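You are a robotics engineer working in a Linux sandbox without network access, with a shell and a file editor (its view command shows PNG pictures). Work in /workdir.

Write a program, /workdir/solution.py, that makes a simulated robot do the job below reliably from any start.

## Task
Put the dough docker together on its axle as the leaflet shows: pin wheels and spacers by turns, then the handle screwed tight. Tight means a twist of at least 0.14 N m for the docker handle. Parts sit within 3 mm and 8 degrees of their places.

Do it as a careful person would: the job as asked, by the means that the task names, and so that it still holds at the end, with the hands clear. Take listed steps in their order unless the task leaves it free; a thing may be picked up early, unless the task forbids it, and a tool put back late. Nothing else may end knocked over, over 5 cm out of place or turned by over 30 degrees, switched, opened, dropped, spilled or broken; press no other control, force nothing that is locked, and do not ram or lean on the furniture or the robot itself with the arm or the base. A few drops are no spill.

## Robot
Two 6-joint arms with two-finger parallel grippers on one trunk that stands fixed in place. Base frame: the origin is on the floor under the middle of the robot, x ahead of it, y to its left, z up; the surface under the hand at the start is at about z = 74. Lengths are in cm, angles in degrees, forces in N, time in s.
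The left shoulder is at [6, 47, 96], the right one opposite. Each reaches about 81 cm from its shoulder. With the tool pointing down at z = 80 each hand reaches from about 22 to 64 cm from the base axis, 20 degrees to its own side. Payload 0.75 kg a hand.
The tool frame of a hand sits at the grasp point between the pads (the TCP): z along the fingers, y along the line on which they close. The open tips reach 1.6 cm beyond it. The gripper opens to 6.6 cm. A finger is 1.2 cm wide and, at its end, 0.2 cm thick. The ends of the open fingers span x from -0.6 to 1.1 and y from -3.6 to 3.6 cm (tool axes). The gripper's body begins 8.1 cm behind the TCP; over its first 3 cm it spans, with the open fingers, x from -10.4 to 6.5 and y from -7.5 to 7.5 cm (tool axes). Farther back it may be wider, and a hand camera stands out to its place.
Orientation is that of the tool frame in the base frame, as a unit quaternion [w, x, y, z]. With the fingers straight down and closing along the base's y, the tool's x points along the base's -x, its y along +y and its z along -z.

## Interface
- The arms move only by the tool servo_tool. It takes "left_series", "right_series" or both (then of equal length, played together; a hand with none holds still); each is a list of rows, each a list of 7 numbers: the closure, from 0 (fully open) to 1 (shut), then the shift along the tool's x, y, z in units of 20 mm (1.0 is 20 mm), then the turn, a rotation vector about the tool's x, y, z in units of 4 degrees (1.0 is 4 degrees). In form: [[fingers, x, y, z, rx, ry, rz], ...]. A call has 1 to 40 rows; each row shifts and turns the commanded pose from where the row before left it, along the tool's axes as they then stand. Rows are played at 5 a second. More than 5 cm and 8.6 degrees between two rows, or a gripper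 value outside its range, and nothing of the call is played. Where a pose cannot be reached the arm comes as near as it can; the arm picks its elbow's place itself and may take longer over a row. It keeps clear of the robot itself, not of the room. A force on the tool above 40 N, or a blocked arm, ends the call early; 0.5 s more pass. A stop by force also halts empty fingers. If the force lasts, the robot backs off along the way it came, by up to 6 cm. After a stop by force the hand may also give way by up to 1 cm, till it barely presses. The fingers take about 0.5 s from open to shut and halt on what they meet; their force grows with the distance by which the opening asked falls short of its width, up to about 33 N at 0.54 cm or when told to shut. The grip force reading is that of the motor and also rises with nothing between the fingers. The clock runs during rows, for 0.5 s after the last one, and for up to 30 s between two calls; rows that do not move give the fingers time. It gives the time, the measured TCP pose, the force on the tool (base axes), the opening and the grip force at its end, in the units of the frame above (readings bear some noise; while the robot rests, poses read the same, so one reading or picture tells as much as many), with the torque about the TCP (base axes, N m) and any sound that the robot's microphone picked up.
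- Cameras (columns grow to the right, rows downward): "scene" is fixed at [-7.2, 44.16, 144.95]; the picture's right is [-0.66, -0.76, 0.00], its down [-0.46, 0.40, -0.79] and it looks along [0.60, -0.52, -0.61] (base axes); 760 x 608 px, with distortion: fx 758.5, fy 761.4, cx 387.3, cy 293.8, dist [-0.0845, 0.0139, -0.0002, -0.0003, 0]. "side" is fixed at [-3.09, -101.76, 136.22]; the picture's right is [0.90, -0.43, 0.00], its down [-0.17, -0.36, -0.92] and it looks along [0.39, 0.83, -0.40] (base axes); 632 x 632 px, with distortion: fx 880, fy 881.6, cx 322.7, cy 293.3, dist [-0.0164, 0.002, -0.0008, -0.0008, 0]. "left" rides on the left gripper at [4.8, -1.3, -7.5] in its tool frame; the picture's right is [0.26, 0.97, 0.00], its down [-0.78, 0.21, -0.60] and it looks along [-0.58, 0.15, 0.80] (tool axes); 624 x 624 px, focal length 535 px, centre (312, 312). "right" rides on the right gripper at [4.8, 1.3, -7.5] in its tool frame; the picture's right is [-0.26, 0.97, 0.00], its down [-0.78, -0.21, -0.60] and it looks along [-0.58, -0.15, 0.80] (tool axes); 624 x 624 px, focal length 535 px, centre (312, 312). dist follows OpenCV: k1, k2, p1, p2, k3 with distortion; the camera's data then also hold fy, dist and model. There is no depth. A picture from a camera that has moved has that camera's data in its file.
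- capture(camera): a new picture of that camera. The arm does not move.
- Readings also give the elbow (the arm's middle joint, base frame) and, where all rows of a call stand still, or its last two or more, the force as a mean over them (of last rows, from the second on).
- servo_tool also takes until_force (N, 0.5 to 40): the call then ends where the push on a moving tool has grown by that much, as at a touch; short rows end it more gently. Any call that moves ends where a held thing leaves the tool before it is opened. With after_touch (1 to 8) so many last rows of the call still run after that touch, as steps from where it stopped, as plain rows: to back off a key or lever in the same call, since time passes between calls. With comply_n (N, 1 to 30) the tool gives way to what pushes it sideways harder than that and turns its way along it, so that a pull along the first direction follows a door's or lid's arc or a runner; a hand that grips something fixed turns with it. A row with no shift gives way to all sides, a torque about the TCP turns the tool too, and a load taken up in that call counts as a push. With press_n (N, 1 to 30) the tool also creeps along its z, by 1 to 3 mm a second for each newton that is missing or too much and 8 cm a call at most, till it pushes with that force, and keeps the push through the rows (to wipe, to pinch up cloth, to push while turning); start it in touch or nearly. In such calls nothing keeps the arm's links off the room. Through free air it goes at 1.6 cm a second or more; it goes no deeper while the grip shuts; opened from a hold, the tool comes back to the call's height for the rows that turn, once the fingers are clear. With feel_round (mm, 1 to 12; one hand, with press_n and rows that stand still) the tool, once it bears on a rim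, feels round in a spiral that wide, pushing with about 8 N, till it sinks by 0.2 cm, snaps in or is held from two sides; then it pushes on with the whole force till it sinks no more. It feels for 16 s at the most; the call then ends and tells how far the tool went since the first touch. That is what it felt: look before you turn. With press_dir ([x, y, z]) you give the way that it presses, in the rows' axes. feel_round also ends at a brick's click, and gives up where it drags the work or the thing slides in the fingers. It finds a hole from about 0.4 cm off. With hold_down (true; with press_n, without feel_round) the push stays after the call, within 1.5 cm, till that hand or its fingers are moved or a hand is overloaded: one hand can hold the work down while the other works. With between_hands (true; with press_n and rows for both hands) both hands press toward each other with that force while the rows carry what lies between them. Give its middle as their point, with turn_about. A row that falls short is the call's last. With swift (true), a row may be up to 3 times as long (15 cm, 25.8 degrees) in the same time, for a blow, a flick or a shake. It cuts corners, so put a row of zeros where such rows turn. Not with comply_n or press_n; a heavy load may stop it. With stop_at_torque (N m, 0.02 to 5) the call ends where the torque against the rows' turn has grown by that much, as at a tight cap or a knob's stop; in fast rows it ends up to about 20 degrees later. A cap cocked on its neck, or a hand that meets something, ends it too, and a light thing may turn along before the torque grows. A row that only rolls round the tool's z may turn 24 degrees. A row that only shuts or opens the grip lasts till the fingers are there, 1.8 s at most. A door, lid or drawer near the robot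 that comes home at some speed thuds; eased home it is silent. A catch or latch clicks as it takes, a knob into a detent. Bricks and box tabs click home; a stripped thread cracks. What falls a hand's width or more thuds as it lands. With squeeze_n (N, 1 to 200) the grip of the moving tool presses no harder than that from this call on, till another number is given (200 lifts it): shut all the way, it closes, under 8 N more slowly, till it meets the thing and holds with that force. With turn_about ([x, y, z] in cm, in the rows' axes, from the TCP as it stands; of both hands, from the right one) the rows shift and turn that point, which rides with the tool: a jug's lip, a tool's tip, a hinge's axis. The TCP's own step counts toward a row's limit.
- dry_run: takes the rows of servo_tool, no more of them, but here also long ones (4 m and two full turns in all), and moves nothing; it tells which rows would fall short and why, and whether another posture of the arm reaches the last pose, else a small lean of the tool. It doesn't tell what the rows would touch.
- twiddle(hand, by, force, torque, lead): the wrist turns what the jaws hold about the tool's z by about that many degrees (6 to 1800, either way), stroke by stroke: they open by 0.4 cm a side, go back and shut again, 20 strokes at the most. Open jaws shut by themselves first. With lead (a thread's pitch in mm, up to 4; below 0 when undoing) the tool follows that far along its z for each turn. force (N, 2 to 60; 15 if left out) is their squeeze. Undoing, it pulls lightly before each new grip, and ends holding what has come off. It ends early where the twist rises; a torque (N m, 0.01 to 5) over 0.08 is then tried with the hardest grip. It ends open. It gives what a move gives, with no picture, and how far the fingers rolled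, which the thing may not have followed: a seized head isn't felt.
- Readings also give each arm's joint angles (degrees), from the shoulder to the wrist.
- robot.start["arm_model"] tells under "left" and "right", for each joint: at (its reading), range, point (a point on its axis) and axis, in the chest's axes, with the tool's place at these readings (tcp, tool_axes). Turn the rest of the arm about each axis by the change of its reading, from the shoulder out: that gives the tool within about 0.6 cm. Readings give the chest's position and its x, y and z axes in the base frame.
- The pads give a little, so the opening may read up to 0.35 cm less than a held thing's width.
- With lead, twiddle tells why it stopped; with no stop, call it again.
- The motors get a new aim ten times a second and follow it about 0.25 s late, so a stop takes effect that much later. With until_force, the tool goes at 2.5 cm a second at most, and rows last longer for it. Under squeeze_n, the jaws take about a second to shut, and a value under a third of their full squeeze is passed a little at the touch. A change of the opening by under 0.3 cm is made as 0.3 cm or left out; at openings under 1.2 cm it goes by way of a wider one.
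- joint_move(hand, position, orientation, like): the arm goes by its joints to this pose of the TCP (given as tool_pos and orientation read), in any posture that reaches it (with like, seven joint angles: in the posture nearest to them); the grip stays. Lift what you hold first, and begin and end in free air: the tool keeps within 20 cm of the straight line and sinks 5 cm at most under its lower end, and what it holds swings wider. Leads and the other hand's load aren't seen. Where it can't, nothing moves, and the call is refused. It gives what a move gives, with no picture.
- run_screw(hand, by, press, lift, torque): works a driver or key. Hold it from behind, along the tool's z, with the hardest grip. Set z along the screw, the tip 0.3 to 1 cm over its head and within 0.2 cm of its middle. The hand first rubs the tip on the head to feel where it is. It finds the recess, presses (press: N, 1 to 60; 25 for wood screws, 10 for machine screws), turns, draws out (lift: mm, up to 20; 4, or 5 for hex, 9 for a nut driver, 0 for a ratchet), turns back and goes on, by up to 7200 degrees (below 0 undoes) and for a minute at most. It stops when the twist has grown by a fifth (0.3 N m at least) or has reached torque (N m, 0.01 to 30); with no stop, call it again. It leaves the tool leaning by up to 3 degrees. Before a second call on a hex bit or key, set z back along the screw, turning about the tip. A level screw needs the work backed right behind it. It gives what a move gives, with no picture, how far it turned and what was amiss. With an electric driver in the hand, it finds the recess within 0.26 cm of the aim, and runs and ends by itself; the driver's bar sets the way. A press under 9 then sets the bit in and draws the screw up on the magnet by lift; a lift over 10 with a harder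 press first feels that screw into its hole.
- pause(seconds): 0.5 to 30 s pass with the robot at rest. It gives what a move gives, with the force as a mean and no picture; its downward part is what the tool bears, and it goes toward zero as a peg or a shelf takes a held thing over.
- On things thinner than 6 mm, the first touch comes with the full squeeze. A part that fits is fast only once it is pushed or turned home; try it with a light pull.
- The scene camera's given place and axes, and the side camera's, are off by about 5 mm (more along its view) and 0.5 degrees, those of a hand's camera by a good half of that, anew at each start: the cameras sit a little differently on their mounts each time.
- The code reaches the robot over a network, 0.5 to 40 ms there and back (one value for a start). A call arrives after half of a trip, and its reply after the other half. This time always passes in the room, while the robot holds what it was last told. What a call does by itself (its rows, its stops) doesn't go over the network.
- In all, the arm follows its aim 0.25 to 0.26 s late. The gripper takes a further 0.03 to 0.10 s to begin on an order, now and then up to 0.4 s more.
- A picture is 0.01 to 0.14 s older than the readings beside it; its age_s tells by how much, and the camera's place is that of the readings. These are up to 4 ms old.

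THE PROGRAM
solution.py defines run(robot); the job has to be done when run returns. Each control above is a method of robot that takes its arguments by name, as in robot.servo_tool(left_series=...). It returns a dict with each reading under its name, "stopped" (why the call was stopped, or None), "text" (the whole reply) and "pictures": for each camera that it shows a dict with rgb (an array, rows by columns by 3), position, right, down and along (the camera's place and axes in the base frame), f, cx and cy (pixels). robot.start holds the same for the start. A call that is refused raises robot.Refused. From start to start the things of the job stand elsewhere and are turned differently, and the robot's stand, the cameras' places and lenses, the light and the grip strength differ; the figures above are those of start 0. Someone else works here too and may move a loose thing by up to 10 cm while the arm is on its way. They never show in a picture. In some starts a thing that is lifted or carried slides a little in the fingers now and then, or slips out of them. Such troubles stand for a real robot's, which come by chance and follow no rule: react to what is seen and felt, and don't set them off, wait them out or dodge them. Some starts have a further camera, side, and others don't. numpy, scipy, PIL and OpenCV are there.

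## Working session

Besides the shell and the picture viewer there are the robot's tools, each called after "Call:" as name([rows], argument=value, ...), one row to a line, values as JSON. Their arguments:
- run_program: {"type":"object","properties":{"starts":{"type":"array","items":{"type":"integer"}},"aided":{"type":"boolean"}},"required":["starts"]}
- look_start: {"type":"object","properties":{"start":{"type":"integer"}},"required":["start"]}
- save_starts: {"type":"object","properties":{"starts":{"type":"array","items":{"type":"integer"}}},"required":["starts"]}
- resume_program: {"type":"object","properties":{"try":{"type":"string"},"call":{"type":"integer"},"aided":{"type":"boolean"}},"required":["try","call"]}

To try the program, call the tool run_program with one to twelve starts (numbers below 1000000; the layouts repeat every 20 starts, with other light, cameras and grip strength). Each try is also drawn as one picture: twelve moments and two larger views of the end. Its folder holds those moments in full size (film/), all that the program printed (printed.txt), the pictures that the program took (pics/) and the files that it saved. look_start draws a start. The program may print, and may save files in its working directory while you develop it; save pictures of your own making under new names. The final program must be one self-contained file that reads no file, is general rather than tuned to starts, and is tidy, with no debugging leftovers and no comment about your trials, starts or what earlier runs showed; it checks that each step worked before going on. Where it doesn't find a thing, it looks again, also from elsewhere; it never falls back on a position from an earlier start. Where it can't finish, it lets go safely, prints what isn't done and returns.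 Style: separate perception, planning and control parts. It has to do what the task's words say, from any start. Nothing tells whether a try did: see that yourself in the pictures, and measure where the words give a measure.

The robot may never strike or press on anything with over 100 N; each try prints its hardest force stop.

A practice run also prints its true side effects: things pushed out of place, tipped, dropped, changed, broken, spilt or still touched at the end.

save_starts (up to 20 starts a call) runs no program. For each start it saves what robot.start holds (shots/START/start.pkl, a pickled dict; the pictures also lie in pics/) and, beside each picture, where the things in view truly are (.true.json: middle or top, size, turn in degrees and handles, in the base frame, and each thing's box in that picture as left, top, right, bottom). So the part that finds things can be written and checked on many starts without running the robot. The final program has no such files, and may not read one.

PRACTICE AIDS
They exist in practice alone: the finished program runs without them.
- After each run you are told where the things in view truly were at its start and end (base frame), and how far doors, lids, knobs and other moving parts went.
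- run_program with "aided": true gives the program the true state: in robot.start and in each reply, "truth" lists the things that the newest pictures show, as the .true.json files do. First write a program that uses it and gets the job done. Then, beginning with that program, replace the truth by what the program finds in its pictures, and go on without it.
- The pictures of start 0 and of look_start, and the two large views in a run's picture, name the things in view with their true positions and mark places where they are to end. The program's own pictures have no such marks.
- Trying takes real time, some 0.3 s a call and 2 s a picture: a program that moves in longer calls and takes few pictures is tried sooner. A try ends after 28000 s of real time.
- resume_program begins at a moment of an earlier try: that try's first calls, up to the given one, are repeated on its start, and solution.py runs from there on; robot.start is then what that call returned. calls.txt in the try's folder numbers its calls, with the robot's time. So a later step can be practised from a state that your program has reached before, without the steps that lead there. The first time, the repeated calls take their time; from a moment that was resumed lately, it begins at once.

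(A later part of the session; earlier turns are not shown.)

```bash
cd /workdir && grep -v '^\.$' runs/010_start9/printed.txt | cut -c1-220 | head -150
```

```text
settle 0 True; 
OFF spacer (0.15, 0) [ 45.69 -15.55  95.  ]
settle 2 True; settle 3 True;    TRUE spacer [45.6, -15.4, 95.5] -14.0 0
   TRUE axle [45.5, -15.5, 84.9] -90.0 0
23 in [ 45.85 -15.45  95.68] [ 0.06  0.01 -0.06 -0.19  0.02  0.31] F [0.1 0.6 1.3] T [-0.07  0.02  0.02] w 2.28 19.6
   TRUE spacer [45.7, -15.4, 94.7] -14.0 0
   slid [ 0.    0.   -0.   -0.18 -0.12 -0.02]

OFF spacer (0, 0.2) [ 45.7  -15.55  95.  ]
settle 1 True; settle 8 True;    TRUE spacer [45.4, -15.4, 95.6] -14.0 1
   TRUE axle [45.5, -15.5, 84.9] -90.0 0
40 in [ 45.59 -15.4   95.78] [ 0.03 -0.01  0.04  0.06 -0.09 -0.28] F [1.  0.7 0.6] T [ 0.    0.05 -0.03] w 2.28 19.2
   TRUE spacer [45.4, -15.3, 94.7] -14.0 0
   slid [ 0.    0.   -0.   -0.15 -0.11  0.23]

OFF spacer (-0.25, 0) [ 45.71 -15.55  95.  ]
settle 1 True; settle 1 True;    TRUE spacer [45.3, -15.7, 95.5] -14.0 0
   TRUE axle [45.5, -15.5, 84.9] -90.0 0
50 in [ 45.48 -15.67  95.78] [-0.02  0.04  0.05 -0.04  0.22  0.03] F [-0.2 -0.2  1.2] T [-0.01  0.05 -0.03] w 2.28 19.5
   TRUE spacer [45.3, -15.6, 94.8] -14.0 0
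   slid [-0.    0.    0.   -0.16 -0.14 -0.08]

OFF spacer (0, -0.3) [ 45.7  -15.56  95.  ]
settle 3 True; settle 4 True;    TRUE spacer [45.6, -15.8, 95.5] -14.0 0
   TRUE axle [45.5, -15.5, 84.9] -90.0 0
65 in [ 46.19 -15.5   96.51] [ 0.32  0.3   0.77  1.01 -1.08 -0.13] F [ 0.7 -0.8  8.2] T [-0.04  0.07  0.03] w 2.28 19.5
   TRUE spacer [46.0, -15.4, 95.5] -14.0 1
   slid [-0.   -0.    0.   -0.   -0.01 -0.08]

OFF spacer (0.4, 0) [ 45.71 -15.55  95.  ]
settle 10 False; settle 2 True;    TRUE spacer [45.8, -15.3, 95.5] -15.0 1
   TRUE axle [45.5, -15.5, 84.9] -90.0 0
85 in [ 46.39 -15.07  96.46] [ 0.38  0.23  0.72  0.7  -0.86 -0.16] F [1.2 0.9 9.8] T [-0.04  0.09  0.01] w 2.28 19.3
   TRUE spacer [46.2, -15.0, 95.5] -15.0 3
   slid [-0.01  0.   -0.02 -0.6   3.52  0.09]

OFF spacer (-0.7, 0) [ 45.7  -15.53  95.  ]
settle 0 True; settle 1 True;    TRUE spacer [45.0, -15.9, 95.5] -17.0 0
   TRUE axle [45.5, -15.5, 84.9] -90.0 0
94 in [ 45.32 -15.73  96.43] [ 0.29  0.31  0.73  0.81 -0.89 -0.02] F [1.2 0.3 8.1] T [ 0.01 -0.01  0.  ] w 2.28 19.1
   TRUE spacer [45.2, -15.6, 95.5] -17.0 1
   slid [ 0.    0.   -0.    0.09 -0.02 -0.12]

OFF spacer (0, 0) [ 45.71 -15.53  95.  ]
settle 9 True; settle 10 True;    TRUE spacer [45.5, -15.5, 95.6] -17.0 0
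   TRUE axle [45.5, -15.5, 84.9] -90.0 0
121 in [ 45.55 -15.46  95.7 ] [-0.04  0.14  0.    0.16  0.17  0.16] F [ 0.  -0.1  1.2] T [-0.05  0.    0.02] w 2.28 18.4
   TRUE spacer [45.5, -15.3, 94.7] -17.0 0
   slid [ 0.   -0.   -0.   -0.01 -0.03 -0.1 ]
settle 0 True; 
OFF wheel (0.15, 0) [ 45.62 -15.48  95.  ]
settle 1 True; settle 2 True;    TRUE wheel [45.7, -15.4, 95.7] -96.0 0
   TRUE axle [45.5, -15.5, 84.9] -90.0 0
146 in [ 45.71 -15.31  95.73] [ 0.    0.1   0.09  0.23  0.16 -0.39] F [0.2 0.6 1.2] T [-0.06  0.02  0.  ] w 5.34 18.8
   TRUE wheel [45.6, -15.3, 95.0] -97.0 0
   slid [ 0.    0.   -0.   -0.01 -0.04  0.02]

OFF wheel (0, 0.2) [ 45.62 -15.48  95.  ]
settle 3 True; settle 4 True;    TRUE wheel [45.4, -15.3, 95.8] -97.0 1
   TRUE axle [45.5, -15.5, 84.9] -90.0 0
161 in [ 45.48 -15.33  95.77] [ 0.01  0.01  0.13  0.2   0.25 -0.35] F [ 0.3 -0.2  1.5] T [ 0.02  0.03 -0.04] w 5.34 19.0
   TRUE wheel [45.4, -15.3, 95.1] -97.0 0
   slid [ 0.    0.   -0.   -0.02 -0.08 -0.02]

OFF wheel (-0.25, 0) [ 45.63 -15.47  95.  ]
settle 3 True; settle 10 True;    TRUE wheel [45.4, -15.6, 95.7] -97.0 0
   TRUE axle [45.5, -15.5, 84.9] -90.0 0
182 in [ 45.48 -15.61  95.75] [ 0.08  0.04  0.11  0.45 -0.06 -0.16] F [-0.5  1.2  1.7] T [-0.04  0.02 -0.04] w 5.34 18.6
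   TRUE wheel [45.4, -15.6, 95.0] -96.0 1
   slid [ 0.    0.   -0.   -0.05 -0.07 -0.01]

OFF wheel (0, -0.3) [ 45.63 -15.47  95.  ]
settle 0 True; settle 2 True;    TRUE wheel [45.7, -15.8, 95.7] -96.0 0
   TRUE axle [45.5, -15.5, 84.9] -90.0 0
192 in [ 46.07 -15.65  96.38] [ 0.29  0.08  0.73  0.37 -0.8   0.04] F [1.6 0.3 5.1] T [0.   0.07 0.05] w 5.34 19.0
   TRUE wheel [46.0, -15.6, 95.7] -96.0 1
   slid [-0.01  0.   -0.02 -0.07  1.2  -0.07]

OFF wheel (0.4, 0) [ 45.63 -15.47  95.  ]
settle 4 True; settle 5 True;    TRUE wheel [45.9, -15.2, 95.7] -96.0 1
   TRUE axle [45.5, -15.5, 84.9] -90.0 0
209 in [ 46.   -15.16  95.89] [ 0.11  0.11  0.29  0.31 -0.61  0.11] F [ 0.1 -0.3  4. ] T [-0.02  0.05  0.03] w 5.34 19.3
   210 see wheel 0.12 1.00 [ 0.34  0.88  0.91  0.14  2.71 -0.99] sur 1 [ 46.06 -15.11  95.29] lean 0.5 yaw -96.3
   TRUE wheel [46.0, -15.1, 95.5] -95.0 19
   slid [0. 0. 0. 0. 0. 0.]
   213 see wheel 0.14 0.93 [-0.62 -0.27  0.33  2.07 -0.51 -0.96] sur 1 [ 45.57 -15.35  98.21] lean 0.5 yaw -96.4

OFF wheel (-0.7, 0) [ 45.64 -15.47  95.  ]
settle 1 True; settle 6 True;    TRUE wheel [45.0, -15.9, 96.0] -95.0 17
   TRUE axle [45.5, -15.5, 84.9] -90.0 0
224 in [ 45.37 -15.72  96.36] [ 0.34  0.24  0.76  0.79 -1.11 -0.04] F [ 0.9  0.6 10.7] T [ 0.   -0.04 -0.06] w 5.34 18.6
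   225 see wheel 0.15 0.99 [-0.16  0.74 -0.91  1.48 -1.79  0.91] sur 1 [ 45.44 -15.67  95.76] lean 1.2 yaw -96.4
   TRUE wheel [45.3, -15.6, 95.9] -95.0 15
   slid [ 0.  0.  0. -0. -0. -0.]
   228 see wheel 0.18 0.98 [ 0.07  0.76  0.33 -1.33  0.66 -0.2 ] sur 1 [ 45.62 -15.5   98.07] lean 0.2 yaw -96.2

OFF wheel (0, 0) [ 45.64 -15.48  95.  ]
settle 1 True; settle 3 True;    TRUE wheel [45.6, -15.4, 96.0] -95.0 16
   TRUE axle [45.5, -15.5, 84.9] -90.0 0
236 in [ 45.63 -15.49  95.69] [ 0.04  0.03  0.08  0.36 -0.19 -0.26] F [0.1 1.2 1.6] T [ 0.    0.08 -0.02] w 5.34 19.4
   237 see wheel 0.14 0.96 [-0.15  0.79  0.05 -0.63 -2.65  1.11] sur 1 [ 45.68 -15.44  95.08] lean 0.4 yaw -96.7
   TRUE wheel [45.6, -15.4, 95.2] -95.0 15
   slid [ 0. -0.  0. -0. -0.  0.]
settle 5 True;    256 see axle 0.29 0.71 [ 0.01  0.54 -0.33 -1.38 -2.5   1.64] sur 0 [ 45.61 -15.48  95.  ] lean 0.3 yaw -89.9
   258 see axle 0.41 0.63 [ 0.01 -0.01 -0.24 -0.49 -0.28 -0.01] sur 0 [ 45.61 -15.48  95.  ] lean 0.3 yaw -89.9

OFF handle (0, 0) [ 45.61 -15.48  95.  ]
settle 6 True; settle 5 True;    TRUE handle [45.6, -15.5, 98.8] -51.0 1
   TRUE axle [45.5, -15.5, 84.9] -90.0 0
274 in [ 45.78 -15.39 100.34] [ 0.03 -0.   -0.23 -0.08 -0.01  0.02] F [3.9 3.  0.6] T [-0.05  0.09 -0.04] w 2.52 22.3
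   TRUE handle [45.6, -15.5, 97.9] -51.0 0
   slid [-0.    0.    0.01 -0.   -0.05 -0.05]
   279 see axle 0.51 0.10 [ 0.48  0.15 -0.49 -0.15 -1.77  2.53] sur 3 [ 45.61 -15.48  95.  ] lean 0.3 yaw -89.9

OFF handle (0.1, 0) [ 45.61 -15.48  95.  ]
settle 2 True; settle 3 True;    TRUE handle [45.4, -15.6, 99.2] -51.0 1
   TRUE axle [45.5, -15.5, 86.2] -90.0 0
289 in [ 45.59 -15.46 100.89] [0.01 0.01 0.05 0.12 0.08 0.04] F [ 1.8  0.1 -0.1] T [-0.25 -0.03 -0.02] w 2.53 22.8
   TRUE handle [45.4, -15.6, 98.4] -51.0 0
   slid [ 0.24  0.1  -0.28  0.73 -0.52  2.45]
   293 see axle 0.26 0.46 [-0.16  0.57  0.58 -1.72  2.41 -2.68] sur 1 [ 45.62 -15.48  95.  ] lean 0.3 yaw -89.9

OFF handle (-0.1, 0) [ 45.62 -15.48  95.  ]
settle 4 True; settle 6 True;    TRUE handle [45.5, -15.5, 98.8] -52.0 0
   TRUE axle [45.5, -15.5, 85.9] -90.0 0
308 in [ 45.84 -15.53 100.73] [-0.01 -0.08  0.1   0.15 -0.13  0.08] F [ 5.1  3.  -0.1] T [-0.26 -0.05  0.03] w 2.58 24.0
   TRUE handle [45.5, -15.6, 98.2] -52.0 0
   slid [-0.01  0.01 -0.01 -0.31 -0.05 -0.28]
   312 see axle 0.26 0.64 [-0.18  0.4   0.65 -1.01  2.77 -3.35] sur 3 [ 45.61 -15.48  95.  ] lean 0.3 yaw -89.9

OFF handle (0, 0.15) [ 45.61 -15.48  95.  ]
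settle 7 True; settle 5 True;    TRUE handle [45.3, -15.5, 99.2] -52.0 0
   TRUE axle [45.4, -15.5, 86.2] -90.0 0
328 in [ 45.63 -15.36 101.23] [-0.    0.02  0.29  0.07 -0.1   0.09] F [ 5.7  1.3 -0.6] T [-0.42 -0.06  0.03] w 2.64 26.1
   TRUE handle [45.2, -15.5, 98.7] -52.0 1
   slid [ 0.21  0.08 -0.25  0.39 -0.39  0.48]
   332 see axle 0.31 0.55 [ 0.51  0.23  0.71 -1.43 -0.39  2.25] sur 3 [ 45.61 -15.48  95.  ] lean 0.3 yaw -89.9

OFF handle (0, -0.15) [ 45.61 -15.48  95.  ]
settle 5 True; settle 10 False;    TRUE handle [45.2, -15.6, 99.1] -51.0 6
   TRUE axle [45.2, -15.4, 85.9] -90.0 2
352 in [ 45.81 -15.35 101.3 ] [-0.01  0.29  0.27  0.74 -0.48  0.37] F [ 6.2  3.5 -0.3] T [-0.13 -0.05  0.07] w 2.53 23.1
   353 see handle 0.57 1.00 [ 0.06 -0.1  -0.36 -1.16  2.64  2.36] sur 2 [ 45.46 -15.37  98.58] lean 4.4 yaw -51.3
   TRUE handle [45.3, -15.3, 98.6] -51.0 6
   slid [ 0.26  0.13 -0.21 -3.09 -2.02  0.29]
   356 see axle 0.32 1.00 [-0.06 -0.1  -0.01 -0.28 -0.28  0.13] sur 0 [ 45.62 -15.48  95.  ] lean 0.3 yaw -89.9

OFF handle (0.2, 0) [ 45.62 -15.48  95.  ]
settle 10 True; settle 4 True;    TRUE handle [45.7, -15.3, 98.9] -51.0 2
   TRUE axle [45.5, -15.5, 84.9] -90.0 0
```

```bash
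cd /workdir && wc -l src/*.py dev/*.py && cat src/a_geometry.py src/b_shapes.py
```

```text
   155 src/a_geometry.py
   166 src/b_shapes.py
   163 src/c_outline.py
   130 src/d_belief.py
    37 src/e_scene.py
   160 src/f_planning.py
   164 src/g_control.py
    32 dev/a2.py
    20 dev/a3.py
    10 dev/a3b.py
   923 dev/all.py
    59 dev/base.py
    17 dev/c1.py
    15 dev/c2.py
    14 dev/e1.py
    16 dev/e2.py
    13 dev/e3.py
    23 dev/e4.py
    22 dev/f1.py
    34 dev/f2.py
    15 dev/g1.py
    17 dev/g2.py
    30 dev/g3.py
     8 dev/g4.py
    15 dev/h1.py
    14 dev/h2.py
    23 dev/k1.py
    28 dev/lib.py
    13 dev/mos.py
     6 dev/ov.py
    18 dev/p1.py
    19 dev/summ.py
    14 dev/truth.py
    19 dev/vis.py
     6 dev/x1.py
     7 dev/x2.py
    25 dev/x3.py
    46 dev/x4.py
    33 dev/x5.py
   110 dev/x_common.py
    10 dev/z.py
  2649 total
"""Assembles the dough docker: five pin wheels and four spacers by turns, then the handle.

The file has five parts: geometry, perception (outline fitting and a filter that learns the arms'
errors), planning (grasp choice and paths), control (arm and gripper motion) and the job itself.
Lengths are in cm and angles in degrees; poses are 4 x 4 matrices.
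"""
import functools
import itertools
from dataclasses import dataclass

import cv2
import numpy as np
from scipy import ndimage
from scipy.spatial import ConvexHull
from scipy.spatial.distance import cdist

# ======================================================================================
# Geometry
# ======================================================================================

UP = np.array([0.0, 0.0, 1.0])
DEG = np.pi / 180
HANDS = ("left", "right")


def norm(v):
    return float(np.linalg.norm(v))


def unit(v):
    v = np.asarray(v, float)
    return v / np.maximum(np.linalg.norm(v, axis=-1, keepdims=True), 1e-12)


def wrap(angle, period=360.0):
    return (angle + period / 2) % period - period / 2


def rotation(vector):
    return cv2.Rodrigues(np.asarray(vector, float) * DEG)[0]


def rotation_vector(matrix):
    matrix = matrix[:3, :3]
    skew = (matrix - matrix.T)[[2, 0, 1], [1, 2, 0]] / 2
    if np.trace(matrix) > 0:
        return unit(skew) * np.arctan2(norm(skew), (np.trace(matrix) - 1) / 2) / DEG
    return cv2.Rodrigues(np.ascontiguousarray(matrix))[0].ravel() / DEG


def nearest_rotation(matrix):
    u, _, vt = np.linalg.svd(matrix)
    return u @ vt


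def quaternion_axes(quaternion):
    w, *axis = quaternion
    return rotation(unit(axis) * 2 * np.arctan2(norm(axis), w) / DEG)


def turn_between(a, b):
    """The shortest rotation vector that takes direction a to direction b."""
    axis = np.cross(a, b)
    return unit(axis) * np.arctan2(norm(axis), np.dot(a, b)) / DEG


def make_pose(position=(0, 0, 0), axes=np.eye(3)):
    pose = np.eye(4)
    pose[:3, :3], pose[:3, 3] = axes, position
    return pose


def upright(position, yaw=0.0):
    return make_pose(position, rotation(UP * yaw))


def inverse(pose):
    return make_pose(-pose[:3, :3].T @ pose[:3, 3], pose[:3, :3].T)


def apply(pose, points):
    return np.asarray(points, float) @ pose[:3, :3].T + pose[:3, 3]


def nudged(pose, shift=(0, 0, 0), turn=(0, 0, 0)):
    """The pose shifted, and turned about its own origin, along the axes of its parent frame."""
    return make_pose(pose[:3, 3] + shift, rotation(turn) @ pose[:3, :3])


def difference(a, b):
    """The shift and turn (six numbers) that nudge pose b to pose a."""
    return np.r_[a[:3, 3] - b[:3, 3], rotation_vector(a[:3, :3] @ b[:3, :3].T)]


def bearing(vector):
    return float(np.arctan2(vector[1], vector[0]) / DEG)


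def lean(pose):
    return norm(turn_between(pose[:3, 2], UP))


def jacobian(function, size, step=1e-3):
    base = function(np.zeros(size))
    return base, np.array([function(d) - base for d in np.eye(size) * step]).T / step


class Chain:
    """Forward and inverse kinematics of one arm, in the terms of its own readings."""

    def __init__(self, model, chest):
        self.used = [i for i, axis in enumerate(model["axis"]) if norm(axis) > 0.5]
        self.zero = np.array(model["at"])[self.used]
        self.limits = np.array(model["range"])[self.used]
        self.points = apply(chest, model["point"])[self.used]
        self.axes = unit(np.array(model["axis"])[self.used] @ chest[:3, :3].T)
        self.tool = chest @ make_pose(model["tcp"], nearest_rotation(np.array(model["tool_axes"]).T))
        self.shoulder = self.points[1]
        self.wrist = apply(inverse(self.tool), self.points[4])
        self.stretch = norm(self.points[2] - self.shoulder) + norm(self.points[4] - self.points[2])

    def frames(self, joints):
        """The tool's pose, and a point on each joint's axis with the axis' direction."""
        axes, origin = np.eye(3), np.zeros(3)
        points, directions = [], []
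        for point, axis, angle in zip(self.points, self.axes, joints - self.zero):
            points.append(axes @ point + origin)
            directions.append(axes @ axis)
            axes = axes @ rotation(axis * angle)
            origin = points[-1] - axes @ point
        return make_pose(origin, axes) @ self.tool, np.array(points), np.array(directions)

    def forward(self, joints):
        return self.frames(joints)[0]

    def slope(self, joints):
        """The tool's pose, and the shift and turn that a degree of each joint gives it."""
        tool, points, directions = self.frames(joints)
        return tool, np.vstack([np.cross(directions, tool[:3, 3] - points).T * DEG, directions.T])

    def solve(self, pose, seed):
        """Joint angles near the seed that reach the pose, or None."""
        if norm(apply(pose, self.wrist) - self.shoulder) > self.stretch:
            return None
        joints = np.array(seed, float)
        for _ in range(30):
            tool, slope = self.slope(joints)
            error = difference(pose, tool)
            if np.abs(error).max() < 1e-3:
                return joints
            step = np.linalg.solve(slope.T @ slope + 1e-6 * np.eye(6), slope.T @ error)
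            joints += step * min(1.0, 20 / np.abs(step).max())
        return None


# ======================================================================================
# Perception: shapes
# ======================================================================================


class Solid:
    """A convex body, given by points on its surface."""

    def __init__(self, points):
        hull = ConvexHull(points)
        self.points = hull.points[hull.vertices]
        self.planes = np.unique(hull.equations.round(5), axis=0)

    def silhouette(self, eye):
        """The closed line round the body as seen from the eye, running clockwise in a picture."""
        rays = self.points - eye
        along = unit(unit(rays).mean(axis=0))
        right = unit(np.cross(np.eye(3)[np.argmin(np.abs(along))], along))
        flat = rays @ np.c_[right, np.cross(along, right)] / np.maximum(rays @ along, 0.1)[:, None]
        order = cv2.convexHull((1000 * flat).astype(np.float32), returnPoints=False).ravel()
        return self.points[np.r_[order, order[0]]]

    def hides(self, points, eye, margin):
        """Which of the points lie in or behind the body, grown by the margin."""
        at_point = points @ self.planes[:, :3].T + self.planes[:, 3] - margin
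        at_eye = self.planes[:, :3] @ eye + self.planes[:, 3] - margin
        crossing = at_point / (at_point - at_eye + 1e-12)
        enter = np.where(at_point > 0, np.where(at_eye > 0, 2.0, crossing), 0.0).max(axis=1)
        leave = np.where((at_point <= 0) & (at_eye > 0), crossing, 1.0).min(axis=1)
        return enter < leave


@dataclass
class Shape:
    """Convex bodies whose silhouettes show in a picture, and further sharp lines on them."""
    solids: list
    creases: tuple = ()


def ring(radius, z, count=48):
    angles = np.linspace(0, 2 * np.pi, count + 1)
    return np.c_[radius * np.cos(angles), radius * np.sin(angles), np.full(count + 1, z)]


def lathed(profile, count=48):
    return np.vstack([ring(radius, z, count)[1:] for radius, z in profile])


def rectangle(half_x, half_y, z):
    return np.array([[1, 1, 1], [-1, 1, 1], [-1, -1, 1], [1, -1, 1], [1, 1, 1]]) * [half_x, half_y, z]


def block(half_x, half_y, low, high):
    return np.vstack([rectangle(half_x, half_y, low), rectangle(half_x, half_y, high)])


def rounded_block(half, low, high, radius):
    ball = lathed([(np.cos(a), np.sin(a)) for a in np.linspace(-np.pi / 2, np.pi / 2, 9)], 16)
    corners = block(half - radius, half - radius, low + radius, high - radius)
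    return (corners[:, None] + radius * ball).reshape(-1, 3)


def wheel_shape(hub=1.6, face=1.55, bore=0.54, root=0.35, end=0.18):
    pin = lathed([(root, hub - 0.05), (end, 2.72), (end - 0.07, 2.8)], 12) @ rotation([0, 90, 0]).T
    pins = [Solid(pin @ rotation(UP * yaw).T) for yaw in range(0, 360, 30)]
    body = Solid(lathed([(face, -0.7), (hub, -0.65), (hub, 0.65), (face, 0.7)]))
    return Shape([body] + pins, (ring(hub, 0.65), ring(bore, 0.7)))


def spacer_shape(face=1.15, bore=0.56):
    body = Solid(lathed([(face, -0.5), (1.2, -0.45), (1.2, 0.45), (face, 0.5)]))
    return Shape([body], (ring(1.2, 0.45), ring(bore, 0.5)))


def handle_shape(low=-2.2, radius=0.45, nut=1.2):
    wood = Solid(rounded_block(1.3, low, 3.8, radius))
    return Shape([wood, Solid(lathed([(nut, -3.8), (nut, low)]))])


def axle_shape(length=12.6):
    """The axle, with its origin at the middle of the tip."""
    rod = Solid(lathed([(0.4, -length), (0.4, -1.3), (0.385, -0.2), (0.31, 0.0)], 32))
    collar = Solid(lathed([(1.2, -length - 0.4), (1.2, -length)]))
    grip = Solid(rounded_block(1.3, -length - 3.3, -length - 0.4, 0.45))
    return Shape([rod, collar, grip], (ring(0.31, 0.0), ring(0.4, -1.35), ring(1.2, -length)))


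OPENING = 6.6       # of a gripper, at its widest
PAD_MIDDLE = 0.255  # along the tool's x
TIP_REACH = 1.6     # along the tool's z


def finger_corners(side, width, back):
    """A finger's cross-section so far behind its end, in the tool's axes: two inner, two outer corners."""
    inner, outer = width / 2 + 0.096 * back, width / 2 + 0.231 + 0.416 * back
    return np.array([[PAD_MIDDLE + sign * (0.493 + spread * back), side * y, TIP_REACH - back]
                     for y, spread in ((inner, 0.351), (outer, 0.208)) for sign in (1, -1)])


def fingers_shape(width):
    return Shape([Solid(np.vstack([finger_corners(side, width, back) for back in (0, 7.5)])) for side in (-1, 1)])


def finger_edges(width):
    """The edges of the fingers that stand out against the background in the hand's own camera."""
    lines = []
    for side in (-1, 1):
        end, root = finger_corners(side, width, 0), finger_corners(side, width, 3.5)
        lines += [np.array(line) for line in (end[:2], (end[1], root[1]), (end[2], root[2]))]
    return Shape([], tuple(lines))


def is_white(hue, saturation, value):
    return (saturation < 0.33) & (value > 110)


def is_red(hue, saturation, value):
    return (np.abs(wrap(hue - 3)) < 15) & (saturation > 0.4) & (value > 25)


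def is_wood(hue, saturation, value):
    return (np.abs(hue - 32) < 13) & (saturation > 0.35) & (value > 40)


@dataclass(frozen=True)
class Grip:
    """A way to hold a part: the turn and the height of the line between the pads, and the tips' reach beyond it."""
    turn: float
    height: float
    depth: float


@dataclass(eq=False)
class Kind:
    name: str
    shape: Shape
    radius: float       # of the cylinder that encloses it
    half: float         # half of its height
    period: float       # the least turn that leaves it looking the same; 0 for a round thing
    colour: object      # tells whether hue, saturation and value are those of its patch
    patch: np.ndarray
    width: float = 0.0  # between the shut fingers
    grips: tuple = ()   # the best one first
    pitch: float = 0.0  # the angle between its axis and the fingers that shows it best

    def hull(self):
        return Shape([Solid(np.vstack([solid.points[::3] for solid in self.shape.solids]))])


TABLE_HEIGHT = 74.0
BOARD_HEIGHT = TABLE_HEIGHT + 1.2
COLLAR_RISE = 0.8       # a peg's collar holds its part so far above the board
ROD_LENGTH = 12.6
AXLE_LENGTH = 21.0      # from the table, as it stands in its socket

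WHEEL = Kind("pin wheel", wheel_shape(), 2.8, 0.7, 30, is_white, ring(1.1, 0.7, 6)[1:],
             5.45, (Grip(15, 0, 1.1), Grip(0, 0, 0.7), Grip(0, 0, 0.4)), 30)
SPACER = Kind("spacer", spacer_shape(), 1.2, 0.5, 0, is_red, ring(0.85, 0.3, 6)[1:],
              2.35, (Grip(0, 0, 0.7), Grip(0, 0, 0.25)), 25)
HANDLE = Kind("handle", handle_shape(), 1.65, 3.8, 90, is_wood, np.outer(np.linspace(-1, 3, 6), UP),
              2.55, (Grip(0, 2.0, 1.1),), 15)
AXLE = Kind("axle", axle_shape(ROD_LENGTH), 0.4, 0.0, 90, is_wood, ring(0.6, -ROD_LENGTH - 2.8, 6)[1:])
STACKING_ORDER = (WHEEL, SPACER) * 4 + (WHEEL,)
```

```bash
cd /workdir && grep -v '^\.$' runs/010_start9/printed.txt | cut -c1-220 | tail -n +150
```

```text
   TRUE axle [45.5, -15.5, 84.9] -90.0 0
375 in [ 46.14 -15.04 101.43] [-0.01  0.11  0.64  0.62 -0.41 -0.08] F [5.5 3.5 4.1] T [-0.1   0.02  0.05] w 2.53 23.5
   TRUE handle [45.7, -15.2, 98.8] -51.0 1
   slid [ 0.01  0.03  0.   -0.76 -0.16  0.04]
   379 see axle 0.30 0.83 [ 0.15 -0.68 -0.56  1.58  0.33  0.55] sur 0 [ 45.62 -15.48  95.  ] lean 0.3 yaw -89.9

OFF handle (-0.2, 0) [ 45.62 -15.48  95.  ]
settle 2 True; settle 3 True;    TRUE handle [45.4, -15.6, 98.9] -51.0 2
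   TRUE axle [45.5, -15.5, 84.9] -90.0 0
389 in [ 45.94 -15.3  100.98] [ 0.09  0.08  0.19  0.35 -0.14  0.03] F [5.3 3.8 0. ] T [-0.01  0.    0.02] w 2.53 22.7
   TRUE handle [45.5, -15.5, 98.3] -51.0 2
   slid [-0.01  0.01  0.01 -0.2   0.21  0.12]
   393 see axle 0.29 0.77 [ 0.16 -0.66 -0.53  1.8   0.09  0.89] sur 0 [ 45.62 -15.48  95.  ] lean 0.3 yaw -89.9

OFF handle (0, 0.3) [ 45.62 -15.48  95.  ]
settle 1 True; settle 10 False;    TRUE handle [45.4, -15.4, 99.1] -51.0 2
   TRUE axle [45.5, -15.5, 84.9] -90.0 0
409 in [ 45.85 -15.14 100.69] [ 0.03 -0.13 -0.1   0.06 -0.16 -0.2 ] F [6.4 3.7 0.9] T [-0.02  0.04  0.02] w 2.53 22.9
   TRUE handle [45.4, -15.4, 98.0] -52.0 2
   slid [-0.01  0.    0.01 -0.22  0.19  0.32]
   413 see axle 0.27 0.67 [ 0.19 -0.63 -0.57  1.74  0.11  0.73] sur 0 [ 45.62 -15.48  95.  ] lean 0.3 yaw -89.9

OFF handle (0, 0) [ 45.62 -15.48  95.  ]
settle 10 True; settle 1 True;    TRUE handle [45.6, -15.5, 98.9] -51.0 1
   TRUE axle [45.5, -15.5, 84.9] -90.0 0
429 in [ 46.05 -15.3  100.85] [ 0.08 -0.03  0.05 -0.04 -0.02  0.14] F [6.1 3.4 0.5] T [0.01 0.07 0.04] w 2.53 22.7
   TRUE handle [45.7, -15.5, 98.1] -51.0 0
   slid [ 0.    0.    0.02 -0.15 -0.04 -0.05]
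[0.4  1.74 1.17 0.1  0.24 0.47]
```

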